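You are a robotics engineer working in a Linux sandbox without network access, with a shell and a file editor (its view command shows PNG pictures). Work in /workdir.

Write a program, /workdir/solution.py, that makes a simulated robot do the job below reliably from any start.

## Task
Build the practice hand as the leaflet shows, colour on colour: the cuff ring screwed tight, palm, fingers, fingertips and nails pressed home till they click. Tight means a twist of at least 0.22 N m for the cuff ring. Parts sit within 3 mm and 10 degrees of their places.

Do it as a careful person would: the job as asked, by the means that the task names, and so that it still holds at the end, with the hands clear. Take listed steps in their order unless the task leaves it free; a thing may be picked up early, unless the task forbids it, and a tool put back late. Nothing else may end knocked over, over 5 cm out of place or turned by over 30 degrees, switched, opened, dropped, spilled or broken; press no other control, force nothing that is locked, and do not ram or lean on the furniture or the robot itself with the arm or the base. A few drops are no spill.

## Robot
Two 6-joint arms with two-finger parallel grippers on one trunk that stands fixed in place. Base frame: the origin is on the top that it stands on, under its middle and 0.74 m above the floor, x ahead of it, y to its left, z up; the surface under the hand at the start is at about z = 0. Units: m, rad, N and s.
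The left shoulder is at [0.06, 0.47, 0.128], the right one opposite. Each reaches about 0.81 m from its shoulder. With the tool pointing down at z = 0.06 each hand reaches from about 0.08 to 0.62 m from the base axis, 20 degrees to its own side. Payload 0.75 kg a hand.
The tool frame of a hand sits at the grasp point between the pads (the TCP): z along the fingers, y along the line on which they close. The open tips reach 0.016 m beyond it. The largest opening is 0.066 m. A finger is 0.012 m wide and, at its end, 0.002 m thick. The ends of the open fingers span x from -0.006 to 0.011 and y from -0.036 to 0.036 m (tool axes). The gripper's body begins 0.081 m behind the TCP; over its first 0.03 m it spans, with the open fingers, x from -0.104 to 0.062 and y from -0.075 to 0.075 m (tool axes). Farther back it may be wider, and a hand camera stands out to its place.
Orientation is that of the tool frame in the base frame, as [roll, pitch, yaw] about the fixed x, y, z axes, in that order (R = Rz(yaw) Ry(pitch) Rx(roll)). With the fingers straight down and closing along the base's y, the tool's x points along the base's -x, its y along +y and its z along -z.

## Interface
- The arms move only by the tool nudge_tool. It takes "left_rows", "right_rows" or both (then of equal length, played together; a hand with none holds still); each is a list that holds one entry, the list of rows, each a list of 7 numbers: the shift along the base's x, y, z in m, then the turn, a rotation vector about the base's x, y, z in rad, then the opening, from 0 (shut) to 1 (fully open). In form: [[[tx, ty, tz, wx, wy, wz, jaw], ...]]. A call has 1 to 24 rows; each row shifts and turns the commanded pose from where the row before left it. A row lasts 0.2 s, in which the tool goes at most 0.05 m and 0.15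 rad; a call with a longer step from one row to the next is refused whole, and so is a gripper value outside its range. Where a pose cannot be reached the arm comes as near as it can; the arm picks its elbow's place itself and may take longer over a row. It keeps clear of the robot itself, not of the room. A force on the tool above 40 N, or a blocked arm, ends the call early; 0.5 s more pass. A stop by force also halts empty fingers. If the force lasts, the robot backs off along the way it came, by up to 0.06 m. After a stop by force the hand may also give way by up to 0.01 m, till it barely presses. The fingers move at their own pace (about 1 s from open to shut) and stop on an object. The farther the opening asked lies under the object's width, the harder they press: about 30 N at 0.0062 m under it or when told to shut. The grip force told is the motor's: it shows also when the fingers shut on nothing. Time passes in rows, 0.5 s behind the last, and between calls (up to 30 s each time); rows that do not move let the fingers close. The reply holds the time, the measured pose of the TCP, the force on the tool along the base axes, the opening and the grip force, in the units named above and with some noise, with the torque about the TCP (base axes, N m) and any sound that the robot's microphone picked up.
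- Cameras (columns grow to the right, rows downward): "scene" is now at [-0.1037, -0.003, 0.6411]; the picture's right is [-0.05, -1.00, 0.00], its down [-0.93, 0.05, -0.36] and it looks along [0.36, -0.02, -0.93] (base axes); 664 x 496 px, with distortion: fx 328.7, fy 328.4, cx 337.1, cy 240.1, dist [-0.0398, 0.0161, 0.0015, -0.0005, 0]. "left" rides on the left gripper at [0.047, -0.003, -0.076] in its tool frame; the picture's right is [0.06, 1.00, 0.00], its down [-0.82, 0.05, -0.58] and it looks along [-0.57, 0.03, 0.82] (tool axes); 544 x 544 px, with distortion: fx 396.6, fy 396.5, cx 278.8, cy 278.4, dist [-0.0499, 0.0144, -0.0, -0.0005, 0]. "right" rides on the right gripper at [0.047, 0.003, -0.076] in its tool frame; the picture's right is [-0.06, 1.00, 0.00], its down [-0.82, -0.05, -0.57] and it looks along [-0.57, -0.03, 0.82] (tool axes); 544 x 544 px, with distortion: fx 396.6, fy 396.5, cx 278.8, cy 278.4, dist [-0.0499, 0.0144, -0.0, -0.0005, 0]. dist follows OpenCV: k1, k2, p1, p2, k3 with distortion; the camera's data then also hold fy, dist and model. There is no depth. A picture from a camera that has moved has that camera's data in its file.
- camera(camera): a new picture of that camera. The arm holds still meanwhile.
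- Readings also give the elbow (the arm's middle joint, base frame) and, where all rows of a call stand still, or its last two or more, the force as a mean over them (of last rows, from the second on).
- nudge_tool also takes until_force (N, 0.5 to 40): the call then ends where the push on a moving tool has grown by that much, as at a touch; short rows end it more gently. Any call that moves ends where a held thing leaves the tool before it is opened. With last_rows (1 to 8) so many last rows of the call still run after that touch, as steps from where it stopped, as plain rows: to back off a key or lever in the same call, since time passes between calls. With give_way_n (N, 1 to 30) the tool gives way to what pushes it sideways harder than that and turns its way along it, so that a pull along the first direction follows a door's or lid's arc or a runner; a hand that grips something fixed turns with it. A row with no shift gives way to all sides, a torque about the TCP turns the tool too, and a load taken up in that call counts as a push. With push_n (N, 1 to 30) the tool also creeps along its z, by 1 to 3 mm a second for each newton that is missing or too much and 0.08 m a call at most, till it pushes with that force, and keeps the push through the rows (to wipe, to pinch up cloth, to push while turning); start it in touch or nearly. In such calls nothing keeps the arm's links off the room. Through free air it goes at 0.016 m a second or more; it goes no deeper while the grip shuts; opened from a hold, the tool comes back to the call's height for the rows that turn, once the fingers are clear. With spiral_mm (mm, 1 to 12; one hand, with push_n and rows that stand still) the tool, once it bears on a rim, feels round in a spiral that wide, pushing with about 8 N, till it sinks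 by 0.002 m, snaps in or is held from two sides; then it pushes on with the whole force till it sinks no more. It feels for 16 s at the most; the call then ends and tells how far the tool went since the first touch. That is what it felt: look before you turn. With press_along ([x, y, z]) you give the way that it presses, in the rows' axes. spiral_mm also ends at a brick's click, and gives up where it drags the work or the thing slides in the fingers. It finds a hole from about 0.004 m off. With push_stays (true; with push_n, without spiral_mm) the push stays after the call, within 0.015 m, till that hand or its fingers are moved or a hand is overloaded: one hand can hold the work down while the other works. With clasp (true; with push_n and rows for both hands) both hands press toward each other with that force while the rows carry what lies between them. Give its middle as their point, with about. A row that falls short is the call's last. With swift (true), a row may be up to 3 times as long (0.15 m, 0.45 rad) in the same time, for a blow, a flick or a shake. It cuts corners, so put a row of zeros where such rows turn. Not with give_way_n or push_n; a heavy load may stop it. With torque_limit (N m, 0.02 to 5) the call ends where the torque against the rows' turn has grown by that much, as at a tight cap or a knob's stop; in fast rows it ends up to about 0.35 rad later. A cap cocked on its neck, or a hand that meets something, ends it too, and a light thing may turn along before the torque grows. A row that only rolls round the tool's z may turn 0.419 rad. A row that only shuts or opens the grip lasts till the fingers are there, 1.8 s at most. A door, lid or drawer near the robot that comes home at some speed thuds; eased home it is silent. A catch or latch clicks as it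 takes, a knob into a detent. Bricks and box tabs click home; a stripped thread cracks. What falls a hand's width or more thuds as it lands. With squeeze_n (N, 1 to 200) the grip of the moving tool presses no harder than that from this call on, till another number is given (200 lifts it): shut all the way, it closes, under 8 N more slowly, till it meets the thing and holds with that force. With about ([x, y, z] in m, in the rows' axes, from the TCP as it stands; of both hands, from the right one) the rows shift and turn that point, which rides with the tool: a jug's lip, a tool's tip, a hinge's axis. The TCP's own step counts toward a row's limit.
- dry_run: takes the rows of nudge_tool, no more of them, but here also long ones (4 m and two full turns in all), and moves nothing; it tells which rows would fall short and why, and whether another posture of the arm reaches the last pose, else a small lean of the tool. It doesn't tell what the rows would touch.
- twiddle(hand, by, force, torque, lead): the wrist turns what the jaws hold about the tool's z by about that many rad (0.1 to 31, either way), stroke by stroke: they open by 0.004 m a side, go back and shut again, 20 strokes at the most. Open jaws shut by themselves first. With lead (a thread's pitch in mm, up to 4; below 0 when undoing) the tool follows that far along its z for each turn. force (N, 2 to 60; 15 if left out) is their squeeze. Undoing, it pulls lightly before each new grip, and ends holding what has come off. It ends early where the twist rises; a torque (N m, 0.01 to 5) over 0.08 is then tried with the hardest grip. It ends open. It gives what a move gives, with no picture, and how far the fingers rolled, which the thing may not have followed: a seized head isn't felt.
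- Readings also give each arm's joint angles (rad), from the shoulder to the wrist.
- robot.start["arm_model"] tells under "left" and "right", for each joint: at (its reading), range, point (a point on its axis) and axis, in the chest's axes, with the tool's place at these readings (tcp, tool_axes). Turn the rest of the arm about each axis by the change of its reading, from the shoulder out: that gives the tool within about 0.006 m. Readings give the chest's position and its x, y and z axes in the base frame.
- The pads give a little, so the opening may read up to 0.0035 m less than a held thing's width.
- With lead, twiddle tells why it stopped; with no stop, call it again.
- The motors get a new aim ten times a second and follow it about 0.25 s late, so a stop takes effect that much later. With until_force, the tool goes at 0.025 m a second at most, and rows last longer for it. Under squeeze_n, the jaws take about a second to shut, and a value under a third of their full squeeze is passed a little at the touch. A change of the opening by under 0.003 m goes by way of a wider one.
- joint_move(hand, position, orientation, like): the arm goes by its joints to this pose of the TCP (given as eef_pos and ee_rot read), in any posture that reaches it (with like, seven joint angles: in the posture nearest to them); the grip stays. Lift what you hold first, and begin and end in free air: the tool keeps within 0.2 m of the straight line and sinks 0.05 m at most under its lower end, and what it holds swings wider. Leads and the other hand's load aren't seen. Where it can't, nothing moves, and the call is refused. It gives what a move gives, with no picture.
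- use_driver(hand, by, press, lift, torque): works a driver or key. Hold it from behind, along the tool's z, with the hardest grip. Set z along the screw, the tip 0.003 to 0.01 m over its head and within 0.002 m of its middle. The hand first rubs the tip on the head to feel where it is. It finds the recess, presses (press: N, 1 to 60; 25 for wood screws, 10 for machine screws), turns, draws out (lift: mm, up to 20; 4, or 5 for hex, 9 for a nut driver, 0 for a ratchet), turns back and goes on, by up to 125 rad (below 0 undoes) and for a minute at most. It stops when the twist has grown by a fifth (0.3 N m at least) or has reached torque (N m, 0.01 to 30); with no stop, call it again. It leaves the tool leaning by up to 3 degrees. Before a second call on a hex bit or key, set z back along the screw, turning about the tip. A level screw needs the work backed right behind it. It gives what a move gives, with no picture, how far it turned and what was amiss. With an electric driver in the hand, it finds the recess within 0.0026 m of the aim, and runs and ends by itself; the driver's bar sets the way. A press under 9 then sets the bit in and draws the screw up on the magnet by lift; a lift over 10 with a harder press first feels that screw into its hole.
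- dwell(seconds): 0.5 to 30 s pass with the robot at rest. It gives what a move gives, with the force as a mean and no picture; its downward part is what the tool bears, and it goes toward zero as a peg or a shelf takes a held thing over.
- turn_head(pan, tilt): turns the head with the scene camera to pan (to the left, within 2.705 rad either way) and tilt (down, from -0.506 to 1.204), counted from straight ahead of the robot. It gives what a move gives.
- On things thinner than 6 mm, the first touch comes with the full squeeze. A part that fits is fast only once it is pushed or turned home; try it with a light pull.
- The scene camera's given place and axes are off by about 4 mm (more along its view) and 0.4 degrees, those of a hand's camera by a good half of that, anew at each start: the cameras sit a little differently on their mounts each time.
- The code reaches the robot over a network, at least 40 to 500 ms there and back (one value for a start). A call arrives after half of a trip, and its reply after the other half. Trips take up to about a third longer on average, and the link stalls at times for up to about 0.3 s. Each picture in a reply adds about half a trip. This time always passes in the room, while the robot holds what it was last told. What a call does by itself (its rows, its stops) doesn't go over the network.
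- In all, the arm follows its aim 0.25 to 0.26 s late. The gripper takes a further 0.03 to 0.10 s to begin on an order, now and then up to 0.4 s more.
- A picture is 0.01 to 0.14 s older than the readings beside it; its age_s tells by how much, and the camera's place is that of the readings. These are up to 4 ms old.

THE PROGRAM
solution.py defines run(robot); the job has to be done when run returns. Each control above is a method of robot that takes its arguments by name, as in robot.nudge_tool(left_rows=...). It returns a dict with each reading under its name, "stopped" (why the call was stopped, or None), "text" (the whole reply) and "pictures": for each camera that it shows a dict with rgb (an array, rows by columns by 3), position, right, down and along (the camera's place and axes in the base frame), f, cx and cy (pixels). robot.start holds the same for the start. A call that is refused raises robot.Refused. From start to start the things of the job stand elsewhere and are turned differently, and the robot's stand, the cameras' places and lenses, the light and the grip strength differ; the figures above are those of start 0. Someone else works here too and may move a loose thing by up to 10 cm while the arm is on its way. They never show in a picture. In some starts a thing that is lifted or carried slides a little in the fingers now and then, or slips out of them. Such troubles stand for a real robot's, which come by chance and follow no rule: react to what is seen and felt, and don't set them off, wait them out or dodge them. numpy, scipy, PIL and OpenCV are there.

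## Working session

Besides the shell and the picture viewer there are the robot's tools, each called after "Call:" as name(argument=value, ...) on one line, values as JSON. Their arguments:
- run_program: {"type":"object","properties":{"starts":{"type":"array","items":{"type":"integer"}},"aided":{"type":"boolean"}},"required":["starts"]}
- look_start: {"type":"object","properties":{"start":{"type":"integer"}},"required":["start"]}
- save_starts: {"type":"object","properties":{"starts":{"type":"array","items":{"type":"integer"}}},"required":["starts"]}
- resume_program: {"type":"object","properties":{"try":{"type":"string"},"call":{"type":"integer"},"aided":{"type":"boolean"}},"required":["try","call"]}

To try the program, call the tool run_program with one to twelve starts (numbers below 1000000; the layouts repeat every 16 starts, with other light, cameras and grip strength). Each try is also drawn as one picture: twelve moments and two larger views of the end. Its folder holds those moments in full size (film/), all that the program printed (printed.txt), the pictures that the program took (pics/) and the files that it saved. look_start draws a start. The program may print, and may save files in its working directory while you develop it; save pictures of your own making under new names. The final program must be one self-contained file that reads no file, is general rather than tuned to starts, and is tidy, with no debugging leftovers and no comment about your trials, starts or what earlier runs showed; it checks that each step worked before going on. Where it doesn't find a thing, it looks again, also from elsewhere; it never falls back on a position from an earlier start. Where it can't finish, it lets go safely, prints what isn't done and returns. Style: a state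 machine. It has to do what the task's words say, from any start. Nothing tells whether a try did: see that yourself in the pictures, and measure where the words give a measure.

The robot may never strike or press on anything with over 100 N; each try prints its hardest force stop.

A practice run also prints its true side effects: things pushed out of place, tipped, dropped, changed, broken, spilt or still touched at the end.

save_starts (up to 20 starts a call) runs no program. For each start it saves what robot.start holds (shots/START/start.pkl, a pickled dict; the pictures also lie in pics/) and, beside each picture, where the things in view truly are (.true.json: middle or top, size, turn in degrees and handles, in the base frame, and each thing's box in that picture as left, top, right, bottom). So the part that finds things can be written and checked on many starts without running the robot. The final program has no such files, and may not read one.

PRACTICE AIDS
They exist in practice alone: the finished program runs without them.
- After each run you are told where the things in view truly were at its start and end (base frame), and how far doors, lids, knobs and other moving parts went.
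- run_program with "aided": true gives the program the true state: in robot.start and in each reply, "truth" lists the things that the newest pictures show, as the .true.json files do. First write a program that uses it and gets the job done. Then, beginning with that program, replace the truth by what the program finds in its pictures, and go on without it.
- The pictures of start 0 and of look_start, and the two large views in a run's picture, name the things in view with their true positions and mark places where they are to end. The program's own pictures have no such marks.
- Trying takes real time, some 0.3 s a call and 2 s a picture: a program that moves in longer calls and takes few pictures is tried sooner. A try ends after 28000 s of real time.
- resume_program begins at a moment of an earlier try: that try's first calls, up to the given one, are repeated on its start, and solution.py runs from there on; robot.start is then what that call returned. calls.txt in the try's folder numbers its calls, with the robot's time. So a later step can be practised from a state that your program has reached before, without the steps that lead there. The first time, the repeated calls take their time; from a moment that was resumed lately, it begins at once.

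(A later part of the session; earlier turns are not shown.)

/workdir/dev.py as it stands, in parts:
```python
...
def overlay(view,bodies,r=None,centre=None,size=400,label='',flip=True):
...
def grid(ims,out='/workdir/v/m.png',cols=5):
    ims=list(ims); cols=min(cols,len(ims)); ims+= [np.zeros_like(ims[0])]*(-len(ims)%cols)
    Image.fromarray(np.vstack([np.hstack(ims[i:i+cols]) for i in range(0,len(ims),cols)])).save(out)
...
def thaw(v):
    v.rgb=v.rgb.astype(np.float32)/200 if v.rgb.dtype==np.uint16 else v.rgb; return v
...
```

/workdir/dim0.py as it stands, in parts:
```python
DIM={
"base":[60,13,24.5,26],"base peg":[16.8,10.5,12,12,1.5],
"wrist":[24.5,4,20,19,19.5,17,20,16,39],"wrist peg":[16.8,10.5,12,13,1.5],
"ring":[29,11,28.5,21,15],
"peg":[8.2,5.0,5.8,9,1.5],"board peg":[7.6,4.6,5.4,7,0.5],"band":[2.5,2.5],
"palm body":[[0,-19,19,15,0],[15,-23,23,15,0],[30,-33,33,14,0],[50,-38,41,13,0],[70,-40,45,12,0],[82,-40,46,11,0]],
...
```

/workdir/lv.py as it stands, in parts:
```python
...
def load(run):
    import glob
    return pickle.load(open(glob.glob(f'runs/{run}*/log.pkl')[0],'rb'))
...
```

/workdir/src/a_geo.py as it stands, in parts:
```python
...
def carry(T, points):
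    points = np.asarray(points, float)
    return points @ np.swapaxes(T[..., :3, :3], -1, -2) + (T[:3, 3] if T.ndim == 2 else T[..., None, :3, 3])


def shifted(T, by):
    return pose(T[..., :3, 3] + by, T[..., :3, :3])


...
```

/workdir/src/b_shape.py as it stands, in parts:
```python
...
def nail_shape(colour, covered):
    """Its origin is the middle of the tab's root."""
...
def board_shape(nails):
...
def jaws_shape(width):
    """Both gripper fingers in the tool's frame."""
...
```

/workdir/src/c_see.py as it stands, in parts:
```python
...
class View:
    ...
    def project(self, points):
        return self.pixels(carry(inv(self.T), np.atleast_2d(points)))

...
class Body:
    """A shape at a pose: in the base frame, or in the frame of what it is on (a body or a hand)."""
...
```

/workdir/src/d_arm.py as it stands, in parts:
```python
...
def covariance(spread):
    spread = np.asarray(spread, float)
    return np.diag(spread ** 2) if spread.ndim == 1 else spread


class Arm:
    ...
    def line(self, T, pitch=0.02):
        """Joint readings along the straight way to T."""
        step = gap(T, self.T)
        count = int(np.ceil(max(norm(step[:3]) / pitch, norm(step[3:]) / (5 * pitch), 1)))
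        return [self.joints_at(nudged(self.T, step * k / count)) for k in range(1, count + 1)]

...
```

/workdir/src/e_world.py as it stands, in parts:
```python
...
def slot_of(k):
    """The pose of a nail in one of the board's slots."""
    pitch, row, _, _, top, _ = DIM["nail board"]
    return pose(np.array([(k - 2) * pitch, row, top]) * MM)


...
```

View /workdir/v/n.png

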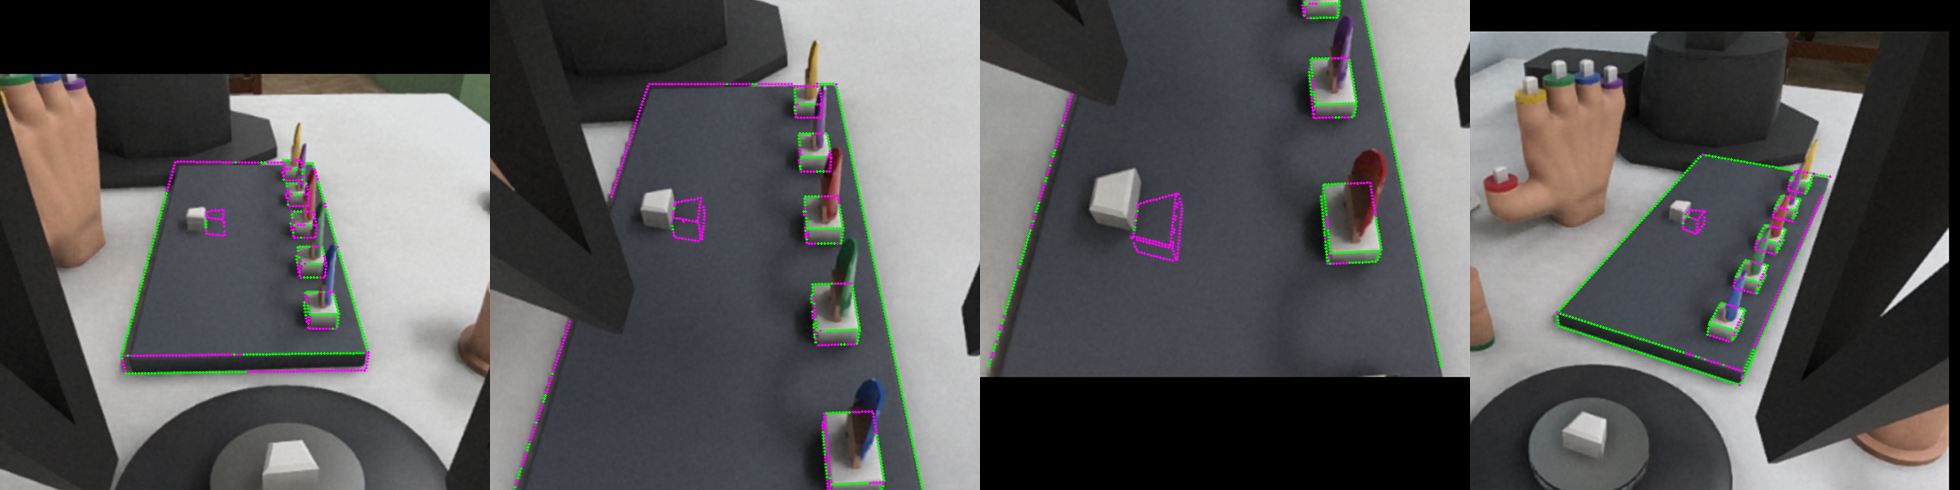

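```bash
cd /workdir; cat > t.py <<'E'
from dev import *
D=pickle.load(open(glob.glob('runs/025*/data.pkl')[0],'rb'))
DIM['nail board'][5]=30; DIM['palm peg']=[16.8,10.5,12,11,1.5]
V=[(thaw(D['views'][k]['view']),D['views'][k]['width'],shifted(D['views'][k]['things']['nail board'],np.array(s)*MM)) for k,s in ((1,(1,-2,0)),(2,(4,3.5,0)),(3,(5,4.5,0)),(12,(0,3,0)),(0,(0,0,0)))]
def bodies(T,v,wd):
    b=Body(board_shape(True),T); j=Body(jaws_shape(wd),np.eye(4),v.carrier); j.mute=True
    return [b,j]+[Body(nail_shape(c,('tab',)),slot_of(k),b) for k,c in enumerate(('blue','green','red','purple','yellow'))]
def score(reaches=(3,2,2),store=False):
    tot=[]
    for i,(v,wd,T) in enumerate(V):
        B=bodies(T,v,wd); fit(v,B,[v.carrier,B[0]],covariance([1e-6]*6+[.004]*3+[.02]*3),reaches); tot.append([B[0].match,np.mean([b.match for b in B[2:]])])
        if store: V[i]=(v,wd,B[0].T)
    return np.array(tot)
print(score((9,6,4,3,2),True).T)
for it in range(2):
  for key_,i,st in [('nail board',5,1),('board',1,1),('nail board',1,.7),('board',0,1),('nail board',2,.4),('nail board',3,.4),('nail board',4,.5),('palm peg',3,1),('palm peg',0,.5),('palm peg',2,.5)]:
    x0=DIM[key_][i]; r=[]
    for d in (-2,-1,0,1,2): DIM[key_][i]=x0+d*st/(1+it); r.append(score()@[1,.3]@np.ones(5))
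    DIM[key_][i]=x0+(np.argmax(r)-2)*st/(1+it); score(store=True); print(key_,i,DIM[key_][i],np.array(r))
print(score().T)
grid([overlay(v,bodies(T,v,wd),size=490,r=190,centre=v.project(T[:3,3])[0]) for v,wd,T in V[:4]],'v/n.png',cols=4)
E
python3 t.py | tail -12
```

```text
nail board 5 30.5 [3.82 3.83 3.81 3.79 3.75]
board 1 109.2 [3.69 3.8  3.8  3.75 3.61]
nail board 1 -35.9 [3.69 3.79 3.81 3.69 3.54]
board 0 250.1 [3.76 3.8  3.79 3.81 3.78]
nail board 2 19.3 [3.79 3.77 3.82 3.79 3.8 ]
nail board 3 13.6 [3.73 3.79 3.83 3.84 3.81]
nail board 4 18.0 [3.81 3.86 3.87 3.8  3.73]
palm peg 3 11.0 [3.83 3.8  3.84 3.84 3.8 ]
palm peg 0 16.8 [3.83 3.83 3.86 3.85 3.81]
palm peg 2 11.0 [3.81 3.82 3.86 3.83 3.83]
[[0.56 0.58 0.56 0.56 0.93]
 [0.58 0.58 0.31 0.69 0.01]]
```

View /workdir/v/n.png

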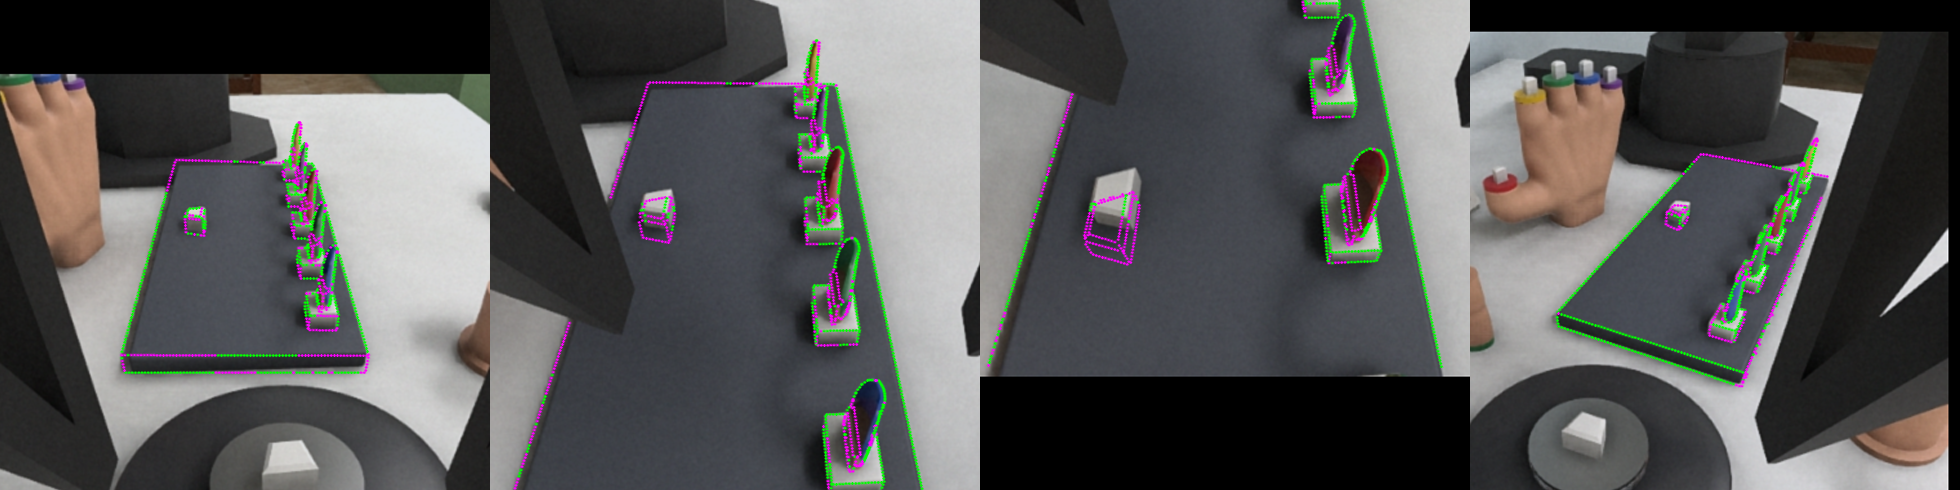

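```bash
cd /workdir; python3 - <<'E'
s=open('t.py').read(); s=s[:s.index('for it in')]+'''
ims=[]
for v,wd,T in [V[1],V[2],V[3]]:
  for z in (.010,.021):
    X,Y=np.meshgrid(np.arange(-140,140,.3)*MM,np.arange(65,-65,-.3)*MM)
    m=v.project(carry(T,np.c_[X.ravel(),Y.ravel(),0*X.ravel()+z])).reshape(*X.shape,2).astype(np.float32)
    im=np.clip(cv2.remap(v.rgb,m,None,cv2.INTER_CUBIC)*1.2,0,255).astype(np.uint8)
    for x in list(range(-20,41,10))+[-125,125]: cv2.line(im,(int((x+140)/.3),0),(int((x+140)/.3),200),(255,0,0)); cv2.putText(im,str(x),(int((x+140)/.3),212),0,.35,(255,255,0))
    for y in (55,50,40,30,20,-50,-55): cv2.line(im,(380,int((65-y)/.3)),(620,int((65-y)/.3)),(255,0,0)); cv2.putText(im,str(y),(622,int((65-y)/.3)),0,.35,(255,255,0))
    ims.append(im)
grid(ims,'v/n.png',cols=2)
'''; open('t.py','w').write(s)
E
python3 t.py
```

```text
[[0.48 0.53 0.53 0.58 0.9 ]
 [0.58 0.56 0.31 0.7  0.  ]]
```

```bash
cd /workdir; ls; ls src old; wc -l src/* dev.py; cat dim.json
```

```text
__pycache__
an.py
ba.pkl
dev.py
dim.json
dim0.py
leaflets.pkl
lib0.py
lv.py
mont.py
old
pics
rec.py
runs
shots
solution.py
src
start0
t.py
v
old:
an.py
an2.py
an3.py
an4.py
ba.py
bj.py
dev.py
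t1.py
t2.py
t3.py
xp.py

src:
a_geo.py
b_shape.py
c_see.py
d_arm.py
e_world.py
f_space.py
g_plan.py
h_find.py
i_move.py
   93 src/a_geo.py
  247 src/b_shape.py
  296 src/c_see.py
  229 src/d_arm.py
  163 src/e_world.py
  207 src/f_space.py
  254 src/g_plan.py
  219 src/h_find.py
   66 src/i_move.py
   69 dev.py
 1843 total
{"base": [59.8, 13, 24.6, 26], "base peg": [16.8, 10.5, 12, 12, 1.5], "wrist": [24.3, 4, 19.9, 18.5, 19.6, 16.4, 20, 15.8, 36], "wrist peg": [16.8, 10.5, 12, 13, 1.5], "ring": [28.8, 11, 28.4, 21.1, 15], "peg": [8.4, 5.25, 6, 9, 1.2], "band": [3, 4], "palm body": [[0.0, -19.8, 19.2, 16.1, 0], [15.0, -23.2, 23.3, 16.2, 0], [30.0, -32.4, 33.9, 15.1, 0], [50.0, -39.8, 42.0, 13.8, 0], [70.0, -41.3, 46.3, 12.9, 0], [82.0, -40.1, 46.1, 11.0, 0]], "palm thumb": [[20.0, -45.0, -20.0, 7.9, 0], [28.0, -65.3, -20.0, 13.4, 0], [36.0, -71.0, -35.0, 10.8, 0], [42.0, -72.0, -49.9, 10.4, 0]], "red stub": [-64.5, 50, 11.1], "yellow stub": [-33, 96, 9.8], "green stub": [-9, 100, 10.1], "blue stub": [15, 96, 9.5], "purple stub": [37.5, 88, 8.9], "finger profile": [[0.1, 1.03, -0.0, 1.001], [0.2, 1.03, -0.01, 1.001], [0.3, 1.02, 0.03, 0.991], [0.4, 1.0, 0.12, 0.972], [0.45, 0.98, 0.25, 0.953], [0.5, 0.96, 0.38, 0.933], [0.6, 1.01, 0.58, 0.982], [0.7, 1.03, 0.79, 1.001], [0.8, 1.02, 0.95, 0.991], [0.9, 1.01, 1.0, 0.982]], "red finger": [10.93, 10.31, -5, 28], "yellow finger": [9.41, 8.92, -4, 40], "green finger": [9.72, 9.23, -1, 45], "blue finger": [9.16, 8.69, 2, 42], "purple finger": [8.51, 8.13, 5, 31], "tip": [0.92, 0.32, 7.16, 1.85], "red tip": [10.3, 9.95, 21, 36, 3.1, 4.7], "yellow tip": [8.94, 8.57, 25, 40, 2.6, 4.3], "green tip": [9.17, 8.79, 28, 43, 2.8, 4.4], "blue tip": [8.63, 8.29, 26, 41, 2.6, 4.4], "purple tip": [8.07, 7.73, 21, 36, 2.4, 4.0], "nail": [2.02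, 9.53, 0.96, 6.0, 2.0, 6.0, 0.94], "nail profile": [[0.0, 0.67, 0.6], [2.0, 0.86, 0.12], [4.5, 1.01, 0.02], [9.0, 1.04, -0.04], [13.0, 1.02, -0.03], [17.0, 0.98, -0.03], [22.0, 0.88, 0.01], [26.0, 0.72, -0.05], [28.5, 0.48, -0.1], [29.01, 0.2, 0.09]], "red nail": [16.5, 5.0], "yellow nail": [14.4, 3.9], "green nail": [14.9, 4.3], "blue nail": [13.8, 3.8], "purple nail": [13.2, 3.7], "board": [249.6, 109.2, 10], "nail board": [48, -35.9, 19.7, 13.8, 18, 18], "finger board": [48, 32], "jaw": [[15.6, -2.6, 7.3, 0, 1.8], [-10, -11.7, 12.5, 2.5, 12.8], [-50, -26.1, 21, 6.6, 29.6]], "board peg": [7.3, 4.5, 5.1, 6.2, -0.1], "palm peg": [15.5, 9.8, 11.0, 10.0, 0.5], "leaflet": [424, 302, 30]}
```

```bash
cd /workdir; cat src/a_geo.py src/b_shape.py
```

```text
from collections import namedtuple
from functools import lru_cache

import cv2
import numpy as np
from scipy.sparse.csgraph import dijkstra
from scipy.spatial import ConvexHull
from scipy.spatial.transform import Rotation

MM = 0.001
DEG = np.pi / 180
UP = np.array([0.0, 0.0, 1.0])


# ---------------------------------------------------------------- geometry

def rot(vector):
    return cv2.Rodrigues(np.asarray(vector, float))[0]


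def rotvec(matrix):
    return Rotation.from_matrix(matrix).as_rotvec()


def rot_about(axis, angle):
    i, j = (axis + 1) % 3, (axis + 2) % 3
    R = np.zeros(np.shape(angle) + (3, 3))
    R[..., axis, axis] = 1
    R[..., i, i] = R[..., j, j] = np.cos(angle)
    R[..., j, i], R[..., i, j] = np.sin(angle), -np.sin(angle)
    return R


def rot_x(angle):
    return rot_about(0, angle)


def rot_y(angle):
    return rot_about(1, angle)


def rot_z(angle):
    return rot_about(2, angle)


def pose(position=(0, 0, 0), turn=np.eye(3)):
    """One pose, or many."""
    T = np.zeros(np.broadcast_shapes(np.shape(position)[:-1], turn.shape[:-2]) + (4, 4))
    T[..., :3, :3], T[..., :3, 3], T[..., 3, 3] = turn, position, 1
    return T


def inv(T):
    return pose(-T[:3, :3].T @ T[:3, 3], T[:3, :3].T)


def carry(T, points):
    points = np.asarray(points, float)
    return points @ np.swapaxes(T[..., :3, :3], -1, -2) + (T[:3, 3] if T.ndim == 2 else T[..., None, :3, 3])


def shifted(T, by):
    return pose(T[..., :3, 3] + by, T[..., :3, :3])


def nudged(T, step):
    """T shifted by step[:3] and turned by step[3:] about its own origin."""
    return pose(T[:3, 3] + step[:3], rot(step[3:]) @ T[:3, :3])


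def gap(A, B):
    """The step that takes B to A."""
    return np.r_[A[:3, 3] - B[:3, 3], rotvec(A[:3, :3] @ B[:3, :3].T)]


def norm(v):
    return np.linalg.norm(v, axis=-1)


def wrap(a):
    return (a + np.pi) % (2 * np.pi) - np.pi


def heading(v):
    return np.arctan2(v[1], v[0])


def level(a):
    return np.array([np.cos(a), np.sin(a), 0.0])


def tilt_of(T):
    return np.arccos(np.clip(T[2, 2], -1, 1))
# ---------------------------------------------------------------- shapes of the parts (mm)
# A part's frame: origin under its socket, z up, the thumb toward -x, the nails toward -y.

ANY, SKIN, WHITE, DARK, METAL, HOLE, RED, YELLOW, GREEN, BLUE, PURPLE, GOLD, JAW = range(13)
COLOURS = ("red", "yellow", "green", "blue", "purple")
PAINT = dict(zip(COLOURS, (RED, YELLOW, GREEN, BLUE, PURPLE)))


class Shape:
    """A stack of convex slabs and flat faces. Pieces of one surface have no edge between them.
    For keeping clear of it there are coarser blocks: middle, half sizes and the corners' radius."""

    def __init__(self):
        self.chunks, self.pieces, self.blocks, self.count, self.surfaces = [], [], [], 0, 0

    def block(self, rings, rounded):
        first = 0
        for k in range(1, len(rings)):
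            if k == len(rings) - 1 or abs(rings[k][0, 2] - rings[first][0, 2]) >= 14:
                points = np.concatenate(rings[first:k + 1]) * MM
                half = np.ptp(points, axis=0) / 2
                self.blocks.append(np.r_[points.min(0) + half, half, half[:2].min() * rounded])
                first = k

    def surface(self):
        self.surfaces += 1
        return self.surfaces

    def add(self, points, stuff, surface=None, normal=(0, 0, 0), height=None, trust=1.0):
        points = np.asarray(points, float) * MM
        height = points[:, 2].mean() if height is None else height * MM
        self.chunks.append(points)
        self.pieces.append((self.count, self.count + len(points), stuff,
                            surface or self.surface(), height, trust, *normal))
        self.count += len(points)

    def loft(self, rings, stuff, cap=None, trust=1.0):
        surface = self.surface()
        self.block(rings, 1)
        for low, high in zip(rings, rings[1:]):
            self.add(np.r_[low, high], stuff, surface, trust=trust)
        if cap is not None:
            self.add(rings[-1], cap, normal=UP, trust=trust)

    def prism(self, rings, stuff, trust=1.0):
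        """A loft of few corners (counterclockwise), with an edge round every face."""
        self.block(rings, 0)
        for low, high in zip(rings, rings[1:]):
            for a in range(len(low)):
                quad = np.array([low[a - 1], low[a], high[a], high[a - 1]])
                self.add(quad, stuff, normal=np.cross(quad[1] - quad[0], quad[3] - quad[0]),
                         height=rings[-1][0, 2], trust=trust)
        self.add(rings[-1], stuff, normal=UP, trust=trust)

    def peg(self, x, y, z, size):
        wide, narrow, deep, high, bevel = size
        self.prism([key(x, y, z, wide, narrow, deep), key(x, y, z + high - bevel, wide, narrow, deep),
                    key(x, y, z + high, wide - 2.4 * bevel, narrow - 1.6 * bevel, deep - 2 * bevel)], WHITE)

    def socket(self, rim, stuff, size):
        self.add(rim, stuff, normal=-UP)
        self.add(key(0, 0, -0.02, size[0] + 2, size[1] + 1.6, size[2] + 1.6), ANY, normal=-UP, trust=0.5)

    def done(self):
        self.points = np.concatenate(self.chunks)
        table = np.array(self.pieces, float)
        self.start, self.end, self.stuff, self.surface_of = table[:, :4].T.astype(int)
        self.height, self.trust, self.normal = table[:, 4], table[:, 5], table[:, 6:]
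        self.low, self.high = self.points.min(0), self.points.max(0)
        self.middle = (self.low + self.high) / 2
        self.blocks = np.array(self.blocks)
        return self


def oval(z, rx, ry=None, x=0.0, y=0.0, corners=40):
    a = np.arange(corners) * 2 * np.pi / corners
    swell = 1 + (np.pi / corners) ** 2 / 3
    ry = rx if ry is None else ry
    return np.c_[x + swell * rx * np.cos(a), y + swell * ry * np.sin(a), np.full(corners, z)]


def key(x, y, z, wide, narrow, deep):
    return np.array([[x - wide / 2, y - deep / 2, z], [x + wide / 2, y - deep / 2, z],
                     [x + narrow / 2, y + deep / 2, z], [x - narrow / 2, y + deep / 2, z]])


def box(x, y, z, wide, deep):
    return key(x, y, z, wide, wide, deep)


def base_shape(covered):
    radius, high, boss, top = DIM["base"]
    s = Shape()
    s.loft([oval(0, radius, corners=90), oval(high, radius, corners=90)], DARK, DARK)
    s.loft([oval(high, boss), oval(top, boss)], ANY, trust=0.1)
    s.add(oval(top, boss, corners=60), METAL, normal=UP)
    if "wrist" not in covered:
        s.peg(0, 0, top, DIM["base peg"])
    return s.done()


def wrist_shape(covered):
    flange, thick, rx0, ry0, rx1, ry1, rx2, ry2, top = DIM["wrist"]
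    s = Shape()
    s.loft([oval(0, flange), oval(thick, flange)], SKIN, SKIN)
    s.socket(oval(0, flange), SKIN, DIM["base peg"])
    at = np.linspace(0, 1, 7)
    rx, ry = (np.polyval(np.polyfit([0, 0.5, 1], r, 2), at) for r in ((rx0, rx1, rx2), (ry0, ry1, ry2)))
    s.loft([oval(thick + (top - thick) * t, a, b) for t, a, b in zip(at, rx, ry)], SKIN, SKIN)
    if not covered:
        s.peg(0, 0, top, DIM["wrist peg"])
    return s.done()


def ring_shape(covered):
    grip, grip_high, outer, inner, high = DIM["ring"]
    s = Shape()
    s.loft([oval(0, grip, corners=60), oval(grip_high, grip, corners=60),
            oval(high, outer, corners=60)], GOLD, GOLD)
    s.add(oval(high + 0.02, inner, corners=60), ANY, normal=UP)
    return s.done()


def palm_shape(covered):
    s = Shape()
    for limb in ("palm body", "palm thumb"):
        rings = [oval(z, (x1 - x0) / 2, ry, (x0 + x1) / 2, y) for z, x0, x1, ry, y in DIM[limb]]
        s.loft(rings, SKIN, trust=0.05)
        if limb == "palm body":
            s.socket(rings[0], SKIN, DIM["wrist peg"])
    for colour in COLOURS:
        x, z, radius = DIM[colour + " stub"]
        band = z - DIM["band"][0]
        s.loft([oval(band - d, radius, x=x) for d in (8, 4, 0)], SKIN, trust=0.1)
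        s.loft([oval(band, radius, x=x), oval(z, radius, x=x)], PAINT[colour], PAINT[colour])
        if colour + " finger" not in covered:
            s.peg(x, 0, z, DIM["peg"])
    return s.done()


def finger_shape(colour, covered):
    foot, head, bend, top = DIM[colour + " finger"]
    band = DIM["band"][1]
    s = Shape()
    s.loft([oval(0, foot), oval(band, foot)], PAINT[colour])
    s.socket(oval(0, foot), PAINT[colour], DIM["peg"])
    rings = [oval(band, foot)]
    for t, wide, share, deep in DIM["finger profile"]:
        radius = foot + (head - foot) * t
        rings.append(oval(band + (top - band) * t, radius * wide, radius * deep, bend * share))
    s.loft(rings + [oval(top, head, x=bend)], SKIN, SKIN)
    if not covered:
        s.peg(bend, 0, top, DIM["peg"])
    return s.done()


def tip_shape(colour, covered):
    foot, radius, shelf, top, cut, slot = DIM[colour + " tip"]
    band = DIM["band"][1]
    dome, belly, slot_wide, slot_deep = DIM["tip"]
    s = Shape()
    s.loft([oval(0, foot), oval(band, foot)], PAINT[colour])
    s.socket(oval(0, foot), PAINT[colour], DIM["peg"])
    rings = [oval(band + (shelf - band) * t, foot + (radius - foot) * t + belly * 4 * t * (1 - t))
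             for t in np.linspace(0, 1, 6)]
    surface, flat = s.surface(), s.surface()
    s.block([rings[0], rings[-1]], 1)
    for low, high in zip(rings, rings[1:]):
        s.add(np.r_[low, high], SKIN, surface)
    s.add(rings[-1], SKIN, normal=UP)
    if not covered:
        s.add(box(0, -slot, shelf + 0.02, slot_wide, slot_deep), HOLE, normal=UP)
    neck = top - dome * radius
    steps = [(shelf, radius), ((shelf + neck) / 2, radius)]
    steps += [(neck + dome * radius * np.sin(a), radius * np.cos(a)) for a in np.arange(0, 85, 12) * DEG]
    rings = [np.maximum(oval(z, r), [-99, -cut, 0]) for z, r in steps]
    s.block(rings[:4], 0.8)
    s.block(rings[3:], 1)
    chords = [box(0, -cut, z, 2 * np.sqrt(max(r * r - cut * cut, 0)), 0) for z, r in steps]
    for k in range(len(steps) - 1):
        s.add(np.r_[rings[k], rings[k + 1], chords[k], chords[k + 1]], SKIN, surface)
        if k < 8:
            s.add(np.r_[chords[k], chords[k + 1]], SKIN, flat, normal=(0, -1, 0),
                  height=(steps[k][0] + steps[k + 1][0]) / 2 + 0.01)
    return s.done()


def nail_shape(colour, covered):
    """Its origin is the middle of the tab's root."""
    wide, front = DIM[colour + " nail"]
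    back, backing, backing_wide, tab_wide, tab_deep, tab_long, curve = DIM["nail"]
    s = Shape()
    if not covered:
        s.prism([box(0, 0, -tab_long, tab_wide, tab_deep), box(0, 0, 0, tab_wide, tab_deep)], SKIN)

    def arc(z, half, y):
        x = np.linspace(-1, 1, 9) * half
        return np.c_[x, y - front + x * x / (curve * wide), np.full(9, z)]

    arcs = [arc(z, share * wide / 2, y) for z, share, y in DIM["nail profile"]]
    shell, skin = s.surface(), s.surface()
    half = backing_wide * wide / 2
    s.block([arcs[0], np.concatenate(arcs)], 0.5)
    for k, (low, high) in enumerate(zip(arcs, arcs[1:])):
        z0, z1 = low[0, 2], high[0, 2]
        s.add(np.r_[low, high, low + (0, 0.8, 0), high + (0, 0.8, 0)], PAINT[colour], shell, height=(z0 + z1) / 2)
        if k < 3:
            block = np.concatenate([box(0, back - 0.5, z, 2 * half, 1) for z in (z0, backing if k == 2 else z1)])
            for side in (-1, 1):
                s.add(block, SKIN, skin, normal=(0, side, 0), height=(z0 + z1) / 2 + 0.01 * side, trust=0.5)
    s.add(np.r_[arc(backing, half - 0.5, 1.0), box(0, back - 0.5, backing, 2 * half, 1)], SKIN, normal=(0, 1, 0.1),
          height=14, trust=0.2)
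    return s.done()


def board_shape(nails):
    long, wide, high = DIM["board"]
    s = Shape()
    s.prism([box(0, 0, 0, long, wide), box(0, 0, high, long, wide)], DARK, trust=0.4)
    if nails:
        pitch, row, block_wide, block_deep, top, peg_row = DIM["nail board"]
        for k in range(-2, 3):
            s.prism([box(k * pitch, row, z, block_wide, block_deep) for z in (high, top)], WHITE)
        s.peg(0, peg_row, high, DIM["palm peg"])
    else:
        pitch, row = DIM["finger board"]
        for k in range(-2, 3):
            for y in (-row, row):
                s.peg(k * pitch, y, high, DIM["board peg"])
    return s.done()


def leaflet_shape():
    wide, high, lean = DIM["leaflet"]
    s = Shape()
    s.prism([box(0, 4, z, wide, 8) for z in (0, high)], WHITE, trust=0)
    return s.done()


def jaws_shape(width):
    """Both gripper fingers in the tool's frame."""
    s = Shape()
    for side in (-1, 1):
        rings = [np.array([[x, side * (width / MM / 2 + y), z] for x in (x0, x1) for y in (inner, outer)])
                 for z, x0, x1, inner, outer in DIM["jaw"]]
        s.loft(rings, JAW)
    return s.done()
```

```bash
cd /workdir; cat src/c_see.py
```

```text
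# ---------------------------------------------------------------- pictures

# For each stuff: hue (degrees in the log-colour plane), its tolerance, least and most
# colourfulness, least and most brightness against the table.
LOOKS = np.array([
    (0, 999, -9, 9, -9, 9),          # any
    (-38, 19, 0.16, 1.15, 0.1, 9),   # skin
    (0, 999, -9, 0.2, 0.33, 9),      # white
    (0, 999, -9, 0.28, -9, 0.6),     # dark
    (0, 999, -9, 0.22, -9, 9),       # metal
    (0, 999, -9, 9, -9, 0.55),       # hole
    (3, 22, 0.36, 9, -9, 9),         # red
    (-78, 18, 0.46, 9, 0.1, 9),      # yellow
    (-150, 38, 0.2, 9, -9, 9),       # green
    (122, 38, 0.24, 9, -9, 9),       # blue
    (54, 28, 0.26, 9, -9, 9),        # purple
    (-76, 18, 0.3, 9, -9, 9),        # gold
    (0, 999, -9, 0.28, -9, 0.4),     # jaw
], np.float32)


GAMMA = 2.0


def ramp(x, width):
    return np.clip(0.5 + x / width, 0, 1)


def camera_pose(picture):
    axes = np.column_stack([picture[k] for k in ("right", "down", "along")])
    return pose(picture["position"], Rotation.from_matrix(axes).as_matrix())


class View:
    """One picture, white-balanced. Its camera has the pose eye on a carrier."""

    def __init__(self, picture, carrier, eye):
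        self.carrier, self.eye = carrier, eye
        self.f = np.array([picture["f"], picture.get("fy", picture["f"])])
        self.centre = np.array([picture["cx"], picture["cy"]])
        self.dist = np.array(picture.get("dist", np.zeros(5)), float)
        rgb = np.asarray(picture["rgb"], np.float32)[..., :3]
        self.size = np.array(rgb.shape[1::-1])
        sample = rgb[::4, ::4].reshape(-1, 3) + 1
        pale = sample[(sample.max(1) < 1.22 * sample.min(1)) & (sample.max(1) < 252)]
        bright = pale[pale.sum(1) >= 0.8 * np.percentile(pale.sum(1), 92)] if len(pale) > 200 else sample
        self.white = np.median(bright, axis=0)
        self.rgb = cv2.GaussianBlur(rgb * (200 / self.white).astype(np.float32), (0, 0), 0.6)
        self.masks = {}

    @property
    def T(self):
        return self.carrier.T @ self.eye

    def pixels(self, points):
        """Where points in the camera's frame show."""
        x, y = (points[:, :2] / np.maximum(points[:, 2:], 0.01)).T
        k1, k2, p1, p2 = self.dist[:4]
        r = np.minimum(x * x + y * y, 2.0)
        k = 1 + k1 * r + k2 * r * r
        return self.centre + self.f * np.c_[x * k + 2 * p1 * x * y + p2 * (r + 2 * x * x),
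                                            y * k + 2 * p2 * x * y + p1 * (r + 2 * y * y)]

    def project(self, points):
        return self.pixels(carry(inv(self.T), np.atleast_2d(points)))

    def rays(self, pixels):
        K = np.array([[self.f[0], 0, self.centre[0]], [0, self.f[1], self.centre[1]], [0, 0, 1]])
        xy = cv2.undistortPoints(np.array(pixels, float).reshape(-1, 1, 2), K, self.dist)[:, 0]
        rays = np.c_[xy, np.ones(len(xy))] @ self.T[:3, :3].T
        return rays / norm(rays)[:, None]

    def on_plane(self, pixels, z):
        rays = self.rays(pixels)
        return self.T[:3, 3] + rays * ((z - self.T[2, 3]) / np.minimum(rays[:, 2:], -0.02))

    def mask(self, stuff):
        if stuff not in self.masks:
            if "traits" not in self.masks:
                self.masks["traits"] = traits(self.rgb)
            self.masks[stuff] = likeness(self.masks["traits"], LOOKS[stuff])
        return self.masks[stuff]


def traits(rgb):
    logs = np.log(np.maximum(rgb, 0) + 8)
    a, b = logs[..., 0] - logs[..., 1], logs[..., 2] - logs[..., 1]
    return np.degrees(np.arctan2(b, a)), np.hypot(a, b), rgb.mean(-1) / 200


def likeness(seen, look):
    hue, strength, light = seen
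    off = np.abs((hue - look[0] + 180) % 360 - 180)
    return (ramp(look[1] - off, 10) * ramp(strength - look[2], 0.12) * ramp(look[3] - strength, 0.15)
            * ramp(light - look[4], 0.12) * ramp(look[5] - light, 0.2))


class Body:
    """A shape at a pose: in the base frame, or in the frame of what it is on (a body or a hand)."""

    def __init__(self, shape, T, on=None):
        self.shape, self.T, self.on = shape, T, on
        self.mute = False
        self.match = self.seen = 0.0

    @property
    def place(self):
        return self.T if self.on is None else self.on.place @ self.T

    def chain(self):
        return [self] + ([] if self.on is None else self.on.chain())

    def shift(self, step):
        self.T = nudged(self.T, step)


class Drawing:
    """The bodies as the view should show them, painted far to near."""

    def __init__(self, view, bodies):
        clouds, rows, count = [], [], 0
        for b, body in enumerate(bodies):
            s, T = body.shape, inv(view.T) @ body.place
            eye = inv(T)[:3, 3]
            cloud = carry(T, s.points)
            facing = ((eye - s.points[s.start]) * s.normal).sum(1) >= 0
            shown = facing & (np.minimum.reduceat(cloud[:, 2], s.start) > 0.012)
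            far = np.abs(s.height - eye[2]) - (s.stuff == JAW)
            rows.append(np.c_[far, s.start + count, s.end + count, s.stuff, s.surface_of + 1000 * b,
                              s.trust * (not body.mute), np.full(len(far), b)][shown])
            clouds.append(cloud)
            count += len(cloud)
        self.cloud = np.concatenate(clouds)
        self.first = np.cumsum([0] + [len(c) for c in clouds])
        self.uv = np.clip(view.pixels(self.cloud), -1500, 2000).astype(np.float32)
        rows = np.concatenate(rows)
        rows = np.r_[[[9, 0, 0, ANY, -1, 0, -1]], rows[np.argsort(-rows[:, 0], kind="stable")]]
        self.stuff, self.surface, self.body = rows[:, [3, 4, 6]].T.astype(int)
        self.trust = rows[:, 5]
        self.ranks = np.zeros(view.size[::-1], np.uint16)
        self.hulls = []
        fixed = np.round(self.uv * 16).astype(np.int32)
        for rank, (start, end) in enumerate(rows[1:, 1:3].astype(int).tolist(), 1):
            hull = cv2.convexHull(self.uv[start:end], returnPoints=False)[:, 0] + start
            cv2.fillConvexPoly(self.ranks, fixed[hull], rank, 8, 4)
            if self.trust[rank] > 0 and len(hull) > 2:
                self.hulls.append((rank, hull))

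    def rank_at(self, uv):
        u, v = np.round(uv).astype(int).T
        return self.ranks[np.clip(v, 0, self.ranks.shape[0] - 1), np.clip(u, 0, self.ranks.shape[1] - 1)]

    def edges(self, pitch=3.0):
        """Points along the visible edges, with their outward normals and the stuff on both sides."""
        if not self.hulls:
            return None
        a = np.concatenate([h for _, h in self.hulls])
        sizes = np.array([len(h) for _, h in self.hulls])
        following = np.arange(1, len(a) + 1)
        following[np.cumsum(sizes) - 1] -= sizes
        b, rank = a[following], np.repeat([r for r, _ in self.hulls], sizes)
        along = (self.uv[b] - self.uv[a]).astype(float)
        length = norm(along) + 1e-9
        reach = np.cumsum(length)
        at = np.arange(pitch / 2, reach[-1], pitch)
        k = np.searchsorted(reach, at)
        t = (1 - (reach[k] - at) / length[k])[:, None]
        a, b, rank = a[k], b[k], rank[k]
        uv = self.uv[a] + t * along[k]
        normal = along[k][:, ::-1] * (1, -1) / length[k][:, None]
        inner, outer = self.rank_at(uv - 1.2 * normal), self.rank_at(uv + 1.6 * normal)
        keep = ((self.surface[inner] == self.surface[rank]) & (outer < rank)
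                & (self.surface[outer] != self.surface[rank])
                & (self.stuff[self.rank_at(uv + 5 * normal)] != JAW)
                & (uv > 6).all(1) & (uv < np.array(self.ranks.shape[::-1]) - 7).all(1))
        a, b, t, rank, outer = a[keep], b[keep], t[keep], rank[keep], outer[keep]
        return dict(uv=uv[keep], normal=normal[keep], point=self.cloud[a] * (1 - t) + self.cloud[b] * t,
                    inside=self.stuff[rank], outside=self.stuff[outer], trust=self.trust[rank],
                    body=self.body[rank], corners=(a, b, t))


def find_edges(view, edges, reach):
    """How far along its normal each edge point truly shows (pixels), and how sure that is."""
    steps = np.arange(-reach - 3, reach + 3.1, 0.5, dtype=np.float32)
    line = edges["uv"][:, None] + steps[None, :, None] * edges["normal"][:, None]
    side = edges["normal"][:, None, ::-1] * (1, -1)
    colours = sum(cv2.remap(view.rgb, (line + k * side).astype(np.float32), None, cv2.INTER_LINEAR,
                            borderMode=cv2.BORDER_REPLICATE) for k in (-1, 0, 1)) / 3
    n = len(steps)
    light = (np.maximum(colours, 0) / 200) ** GAMMA
    slope = norm(light[:, 7:n - 3] - light[:, 3:n - 7])
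    contrast = norm(colours[:, 7:n - 3] - colours[:, 3:n - 7])[:, 1:-1]
    seen = traits(colours)
    inner = likeness(seen, LOOKS[edges["inside"]].T[..., None])
    outer = likeness(seen, LOOKS[edges["outside"]].T[..., None])
    unknown = ((edges["outside"] == ANY) & np.isin(edges["inside"], (SKIN, DARK, GOLD)))[:, None]
    outer = np.where(unknown, 1 - 0.7 * inner, outer)
    mid, before, after = slope[:, 1:-1], slope[:, :-2], slope[:, 2:]
    fits = (0.08 + 0.92 * np.maximum(inner[:, 2:n - 10], inner[:, :n - 12])) \
        * (0.08 + 0.92 * np.maximum(outer[:, 10:n - 2], outer[:, 12:]))
    score = (mid >= before) * (mid > after) * contrast ** 2 / (contrast ** 2 + 18 ** 2) * fits
    best = np.argmax(score * np.exp(-0.7 * (steps[6:-6] / reach) ** 2), axis=1)
    row = np.arange(len(best))
    mid, before, after = mid[row, best], before[row, best], after[row, best]
    offset = steps[6:-6][best] + 0.25 * np.clip((after - before) / (2 * mid - before - after + 1e-6), -1, 1)
    return offset, score[row, best]


def pixel_gradient(view, edges):
    """Pixels along each edge's normal for a metre that its point moves in the camera's frame."""
    X = edges["point"]
    xy = X[:, :2] / X[:, 2:]
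    n = edges["normal"] * view.f / X[:, 2:] * (1 + 2 * view.dist[0] * (xy ** 2).sum(1, keepdims=True))
    return np.c_[n, -(n * xy).sum(1)]


def sway_of(loose, points, moved):
    """How the points move in the base frame as the loose things do; moved says which thing carries which."""
    J = np.zeros((len(points), 3, 6 * len(loose)))
    for k, thing in enumerate(loose):
        rows, place = moved[k] != 0, thing.place
        axes = place[:3, :3] @ thing.T[:3, :3].T
        J[rows, :, 6 * k:6 * k + 3] = axes
        J[rows, :, 6 * k + 3:6 * k + 6] = np.cross(axes.T, points[rows, None] - place[:3, 3]).transpose(0, 2, 1)
        J[rows, :, 6 * k:6 * k + 6] *= moved[k][rows, None, None]
    return J


def fit(view, bodies, loose, prior, reaches, starts=None):
    """Moves the loose things till the bodies' edges lie on the picture's. The first of them carries
    the camera; prior is their joint covariance. Gives the whole step and the new covariance.
    A body's outline may show a little stouter or slimmer than drawn: that says nothing of its distance."""
    starts = starts or [thing.T for thing in loose]
    size, extra = 6 * len(loose), 2 * len(bodies)
    moves = np.array([[thing in body.chain() for body in bodies] for thing in loose], float)
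    moves[0] -= 1
    H0 = np.eye(size + extra)
    H0[:size, :size] = np.linalg.inv(prior)
    H = H0
    for body in bodies:
        body.match = body.seen = 0.0
    for reach in reaches:
        edges = Drawing(view, bodies).edges()
        if edges is None or len(edges["uv"]) < 8:
            break
        offset, score = find_edges(view, edges, reach)
        g = pixel_gradient(view, edges) @ view.T[:3, :3].T
        J = np.zeros((len(g), size + extra))
        J[:, :size] = np.einsum("ni,nij->nj", g, sway_of(loose, carry(view.T, edges["point"]), moves[:, edges["body"]]))
        skin = edges["inside"] == SKIN
        J[np.arange(len(g)), size + 2 * edges["body"] + skin] = (
            (edges["outside"] != edges["inside"]) * np.hypot(0.25, np.where(skin, 0.15, 0.04) * MM * norm(g)))
        pull = H0[:, :size] @ np.concatenate([gap(T0, thing.T) for T0, thing in zip(starts, loose)])
        step = np.zeros(size + extra)
        for width in np.array([0.8, 0.5, 0.3, 0.3]) * reach:
            w = score * edges["trust"] / (1 + ((offset - J @ step) / width) ** 2) ** 2
            H = H0 + J.T @ (J * w[:, None])
            step = np.linalg.solve(H, pull + J.T @ (w * offset))
        for k, thing in enumerate(loose):
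            thing.T = nudged(thing.T, step[6 * k:6 * k + 6])
        good = np.minimum(score / 0.4, 1) * np.exp(-0.5 * ((offset - J @ step) / 0.8) ** 2)
        plain = edges["trust"] * np.where(edges["inside"] == edges["outside"], 0.25, 1)
        for k, body in enumerate(bodies):
            rows = edges["body"] == k
            body.seen = plain[rows].sum()
            body.match = (good * plain)[rows].sum() / (body.seen + 1e-6)
    return np.concatenate([gap(thing.T, T0) for T0, thing in zip(starts, loose)]), np.linalg.inv(H)[:size, :size]


def slide(view, bodies, moving, reach):
    """The shift in the picture, up to reach pixels, that best lays the moving bodies' colours on it."""
    drawing = Drawing(view, bodies)
    stuff = drawing.stuff[drawing.ranks]
    shown = np.array([not b.mute and b in moving for b in bodies] + [False])[drawing.body][drawing.ranks]
    if shown.sum() < 20:
        return np.zeros(2), 0.0
    x, y, w, h = cv2.boundingRect(cv2.dilate(shown.astype(np.uint8), np.ones((13, 13), np.uint8)))
    stuff, shown = stuff[y:y + h, x:x + w], shown[y:y + h, x:x + w]
    total, full = 0.0, 1e-6
    for kind in np.unique(stuff[shown]):
        if kind in (ANY, METAL, HOLE) or kind == WHITE and SKIN in stuff[shown]:
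            continue
        inside = ((stuff == kind) & shown).astype(np.uint8)
        around = cv2.dilate(inside, np.ones((11, 11), np.uint8)) * (stuff != kind) * (stuff != JAW)
        core = cv2.erode(inside, np.ones((15, 15), np.uint8))
        weight = 3.0 if RED <= kind <= PURPLE else 1.0 if kind != DARK else 0.5
        pattern = weight * (inside - 0.8 * core - 0.6 * around).astype(np.float32)
        seen = cv2.copyMakeBorder(view.mask(kind), reach, reach, reach, reach, cv2.BORDER_REPLICATE)
        total = total + cv2.matchTemplate(seen[y:y + h + 2 * reach, x:x + w + 2 * reach], pattern, cv2.TM_CCORR)
        full += pattern[pattern > 0].sum()
    if np.isscalar(total):
        return np.zeros(2), 0.0
    steps = np.arange(-reach, reach + 1) / reach
    score = total / full - 0.12 * (steps[:, None] ** 2 + steps ** 2)
    v, u = np.unravel_index(np.argmax(score), score.shape)
    return np.array([u - reach, v - reach], float), total[v, u] / full
```

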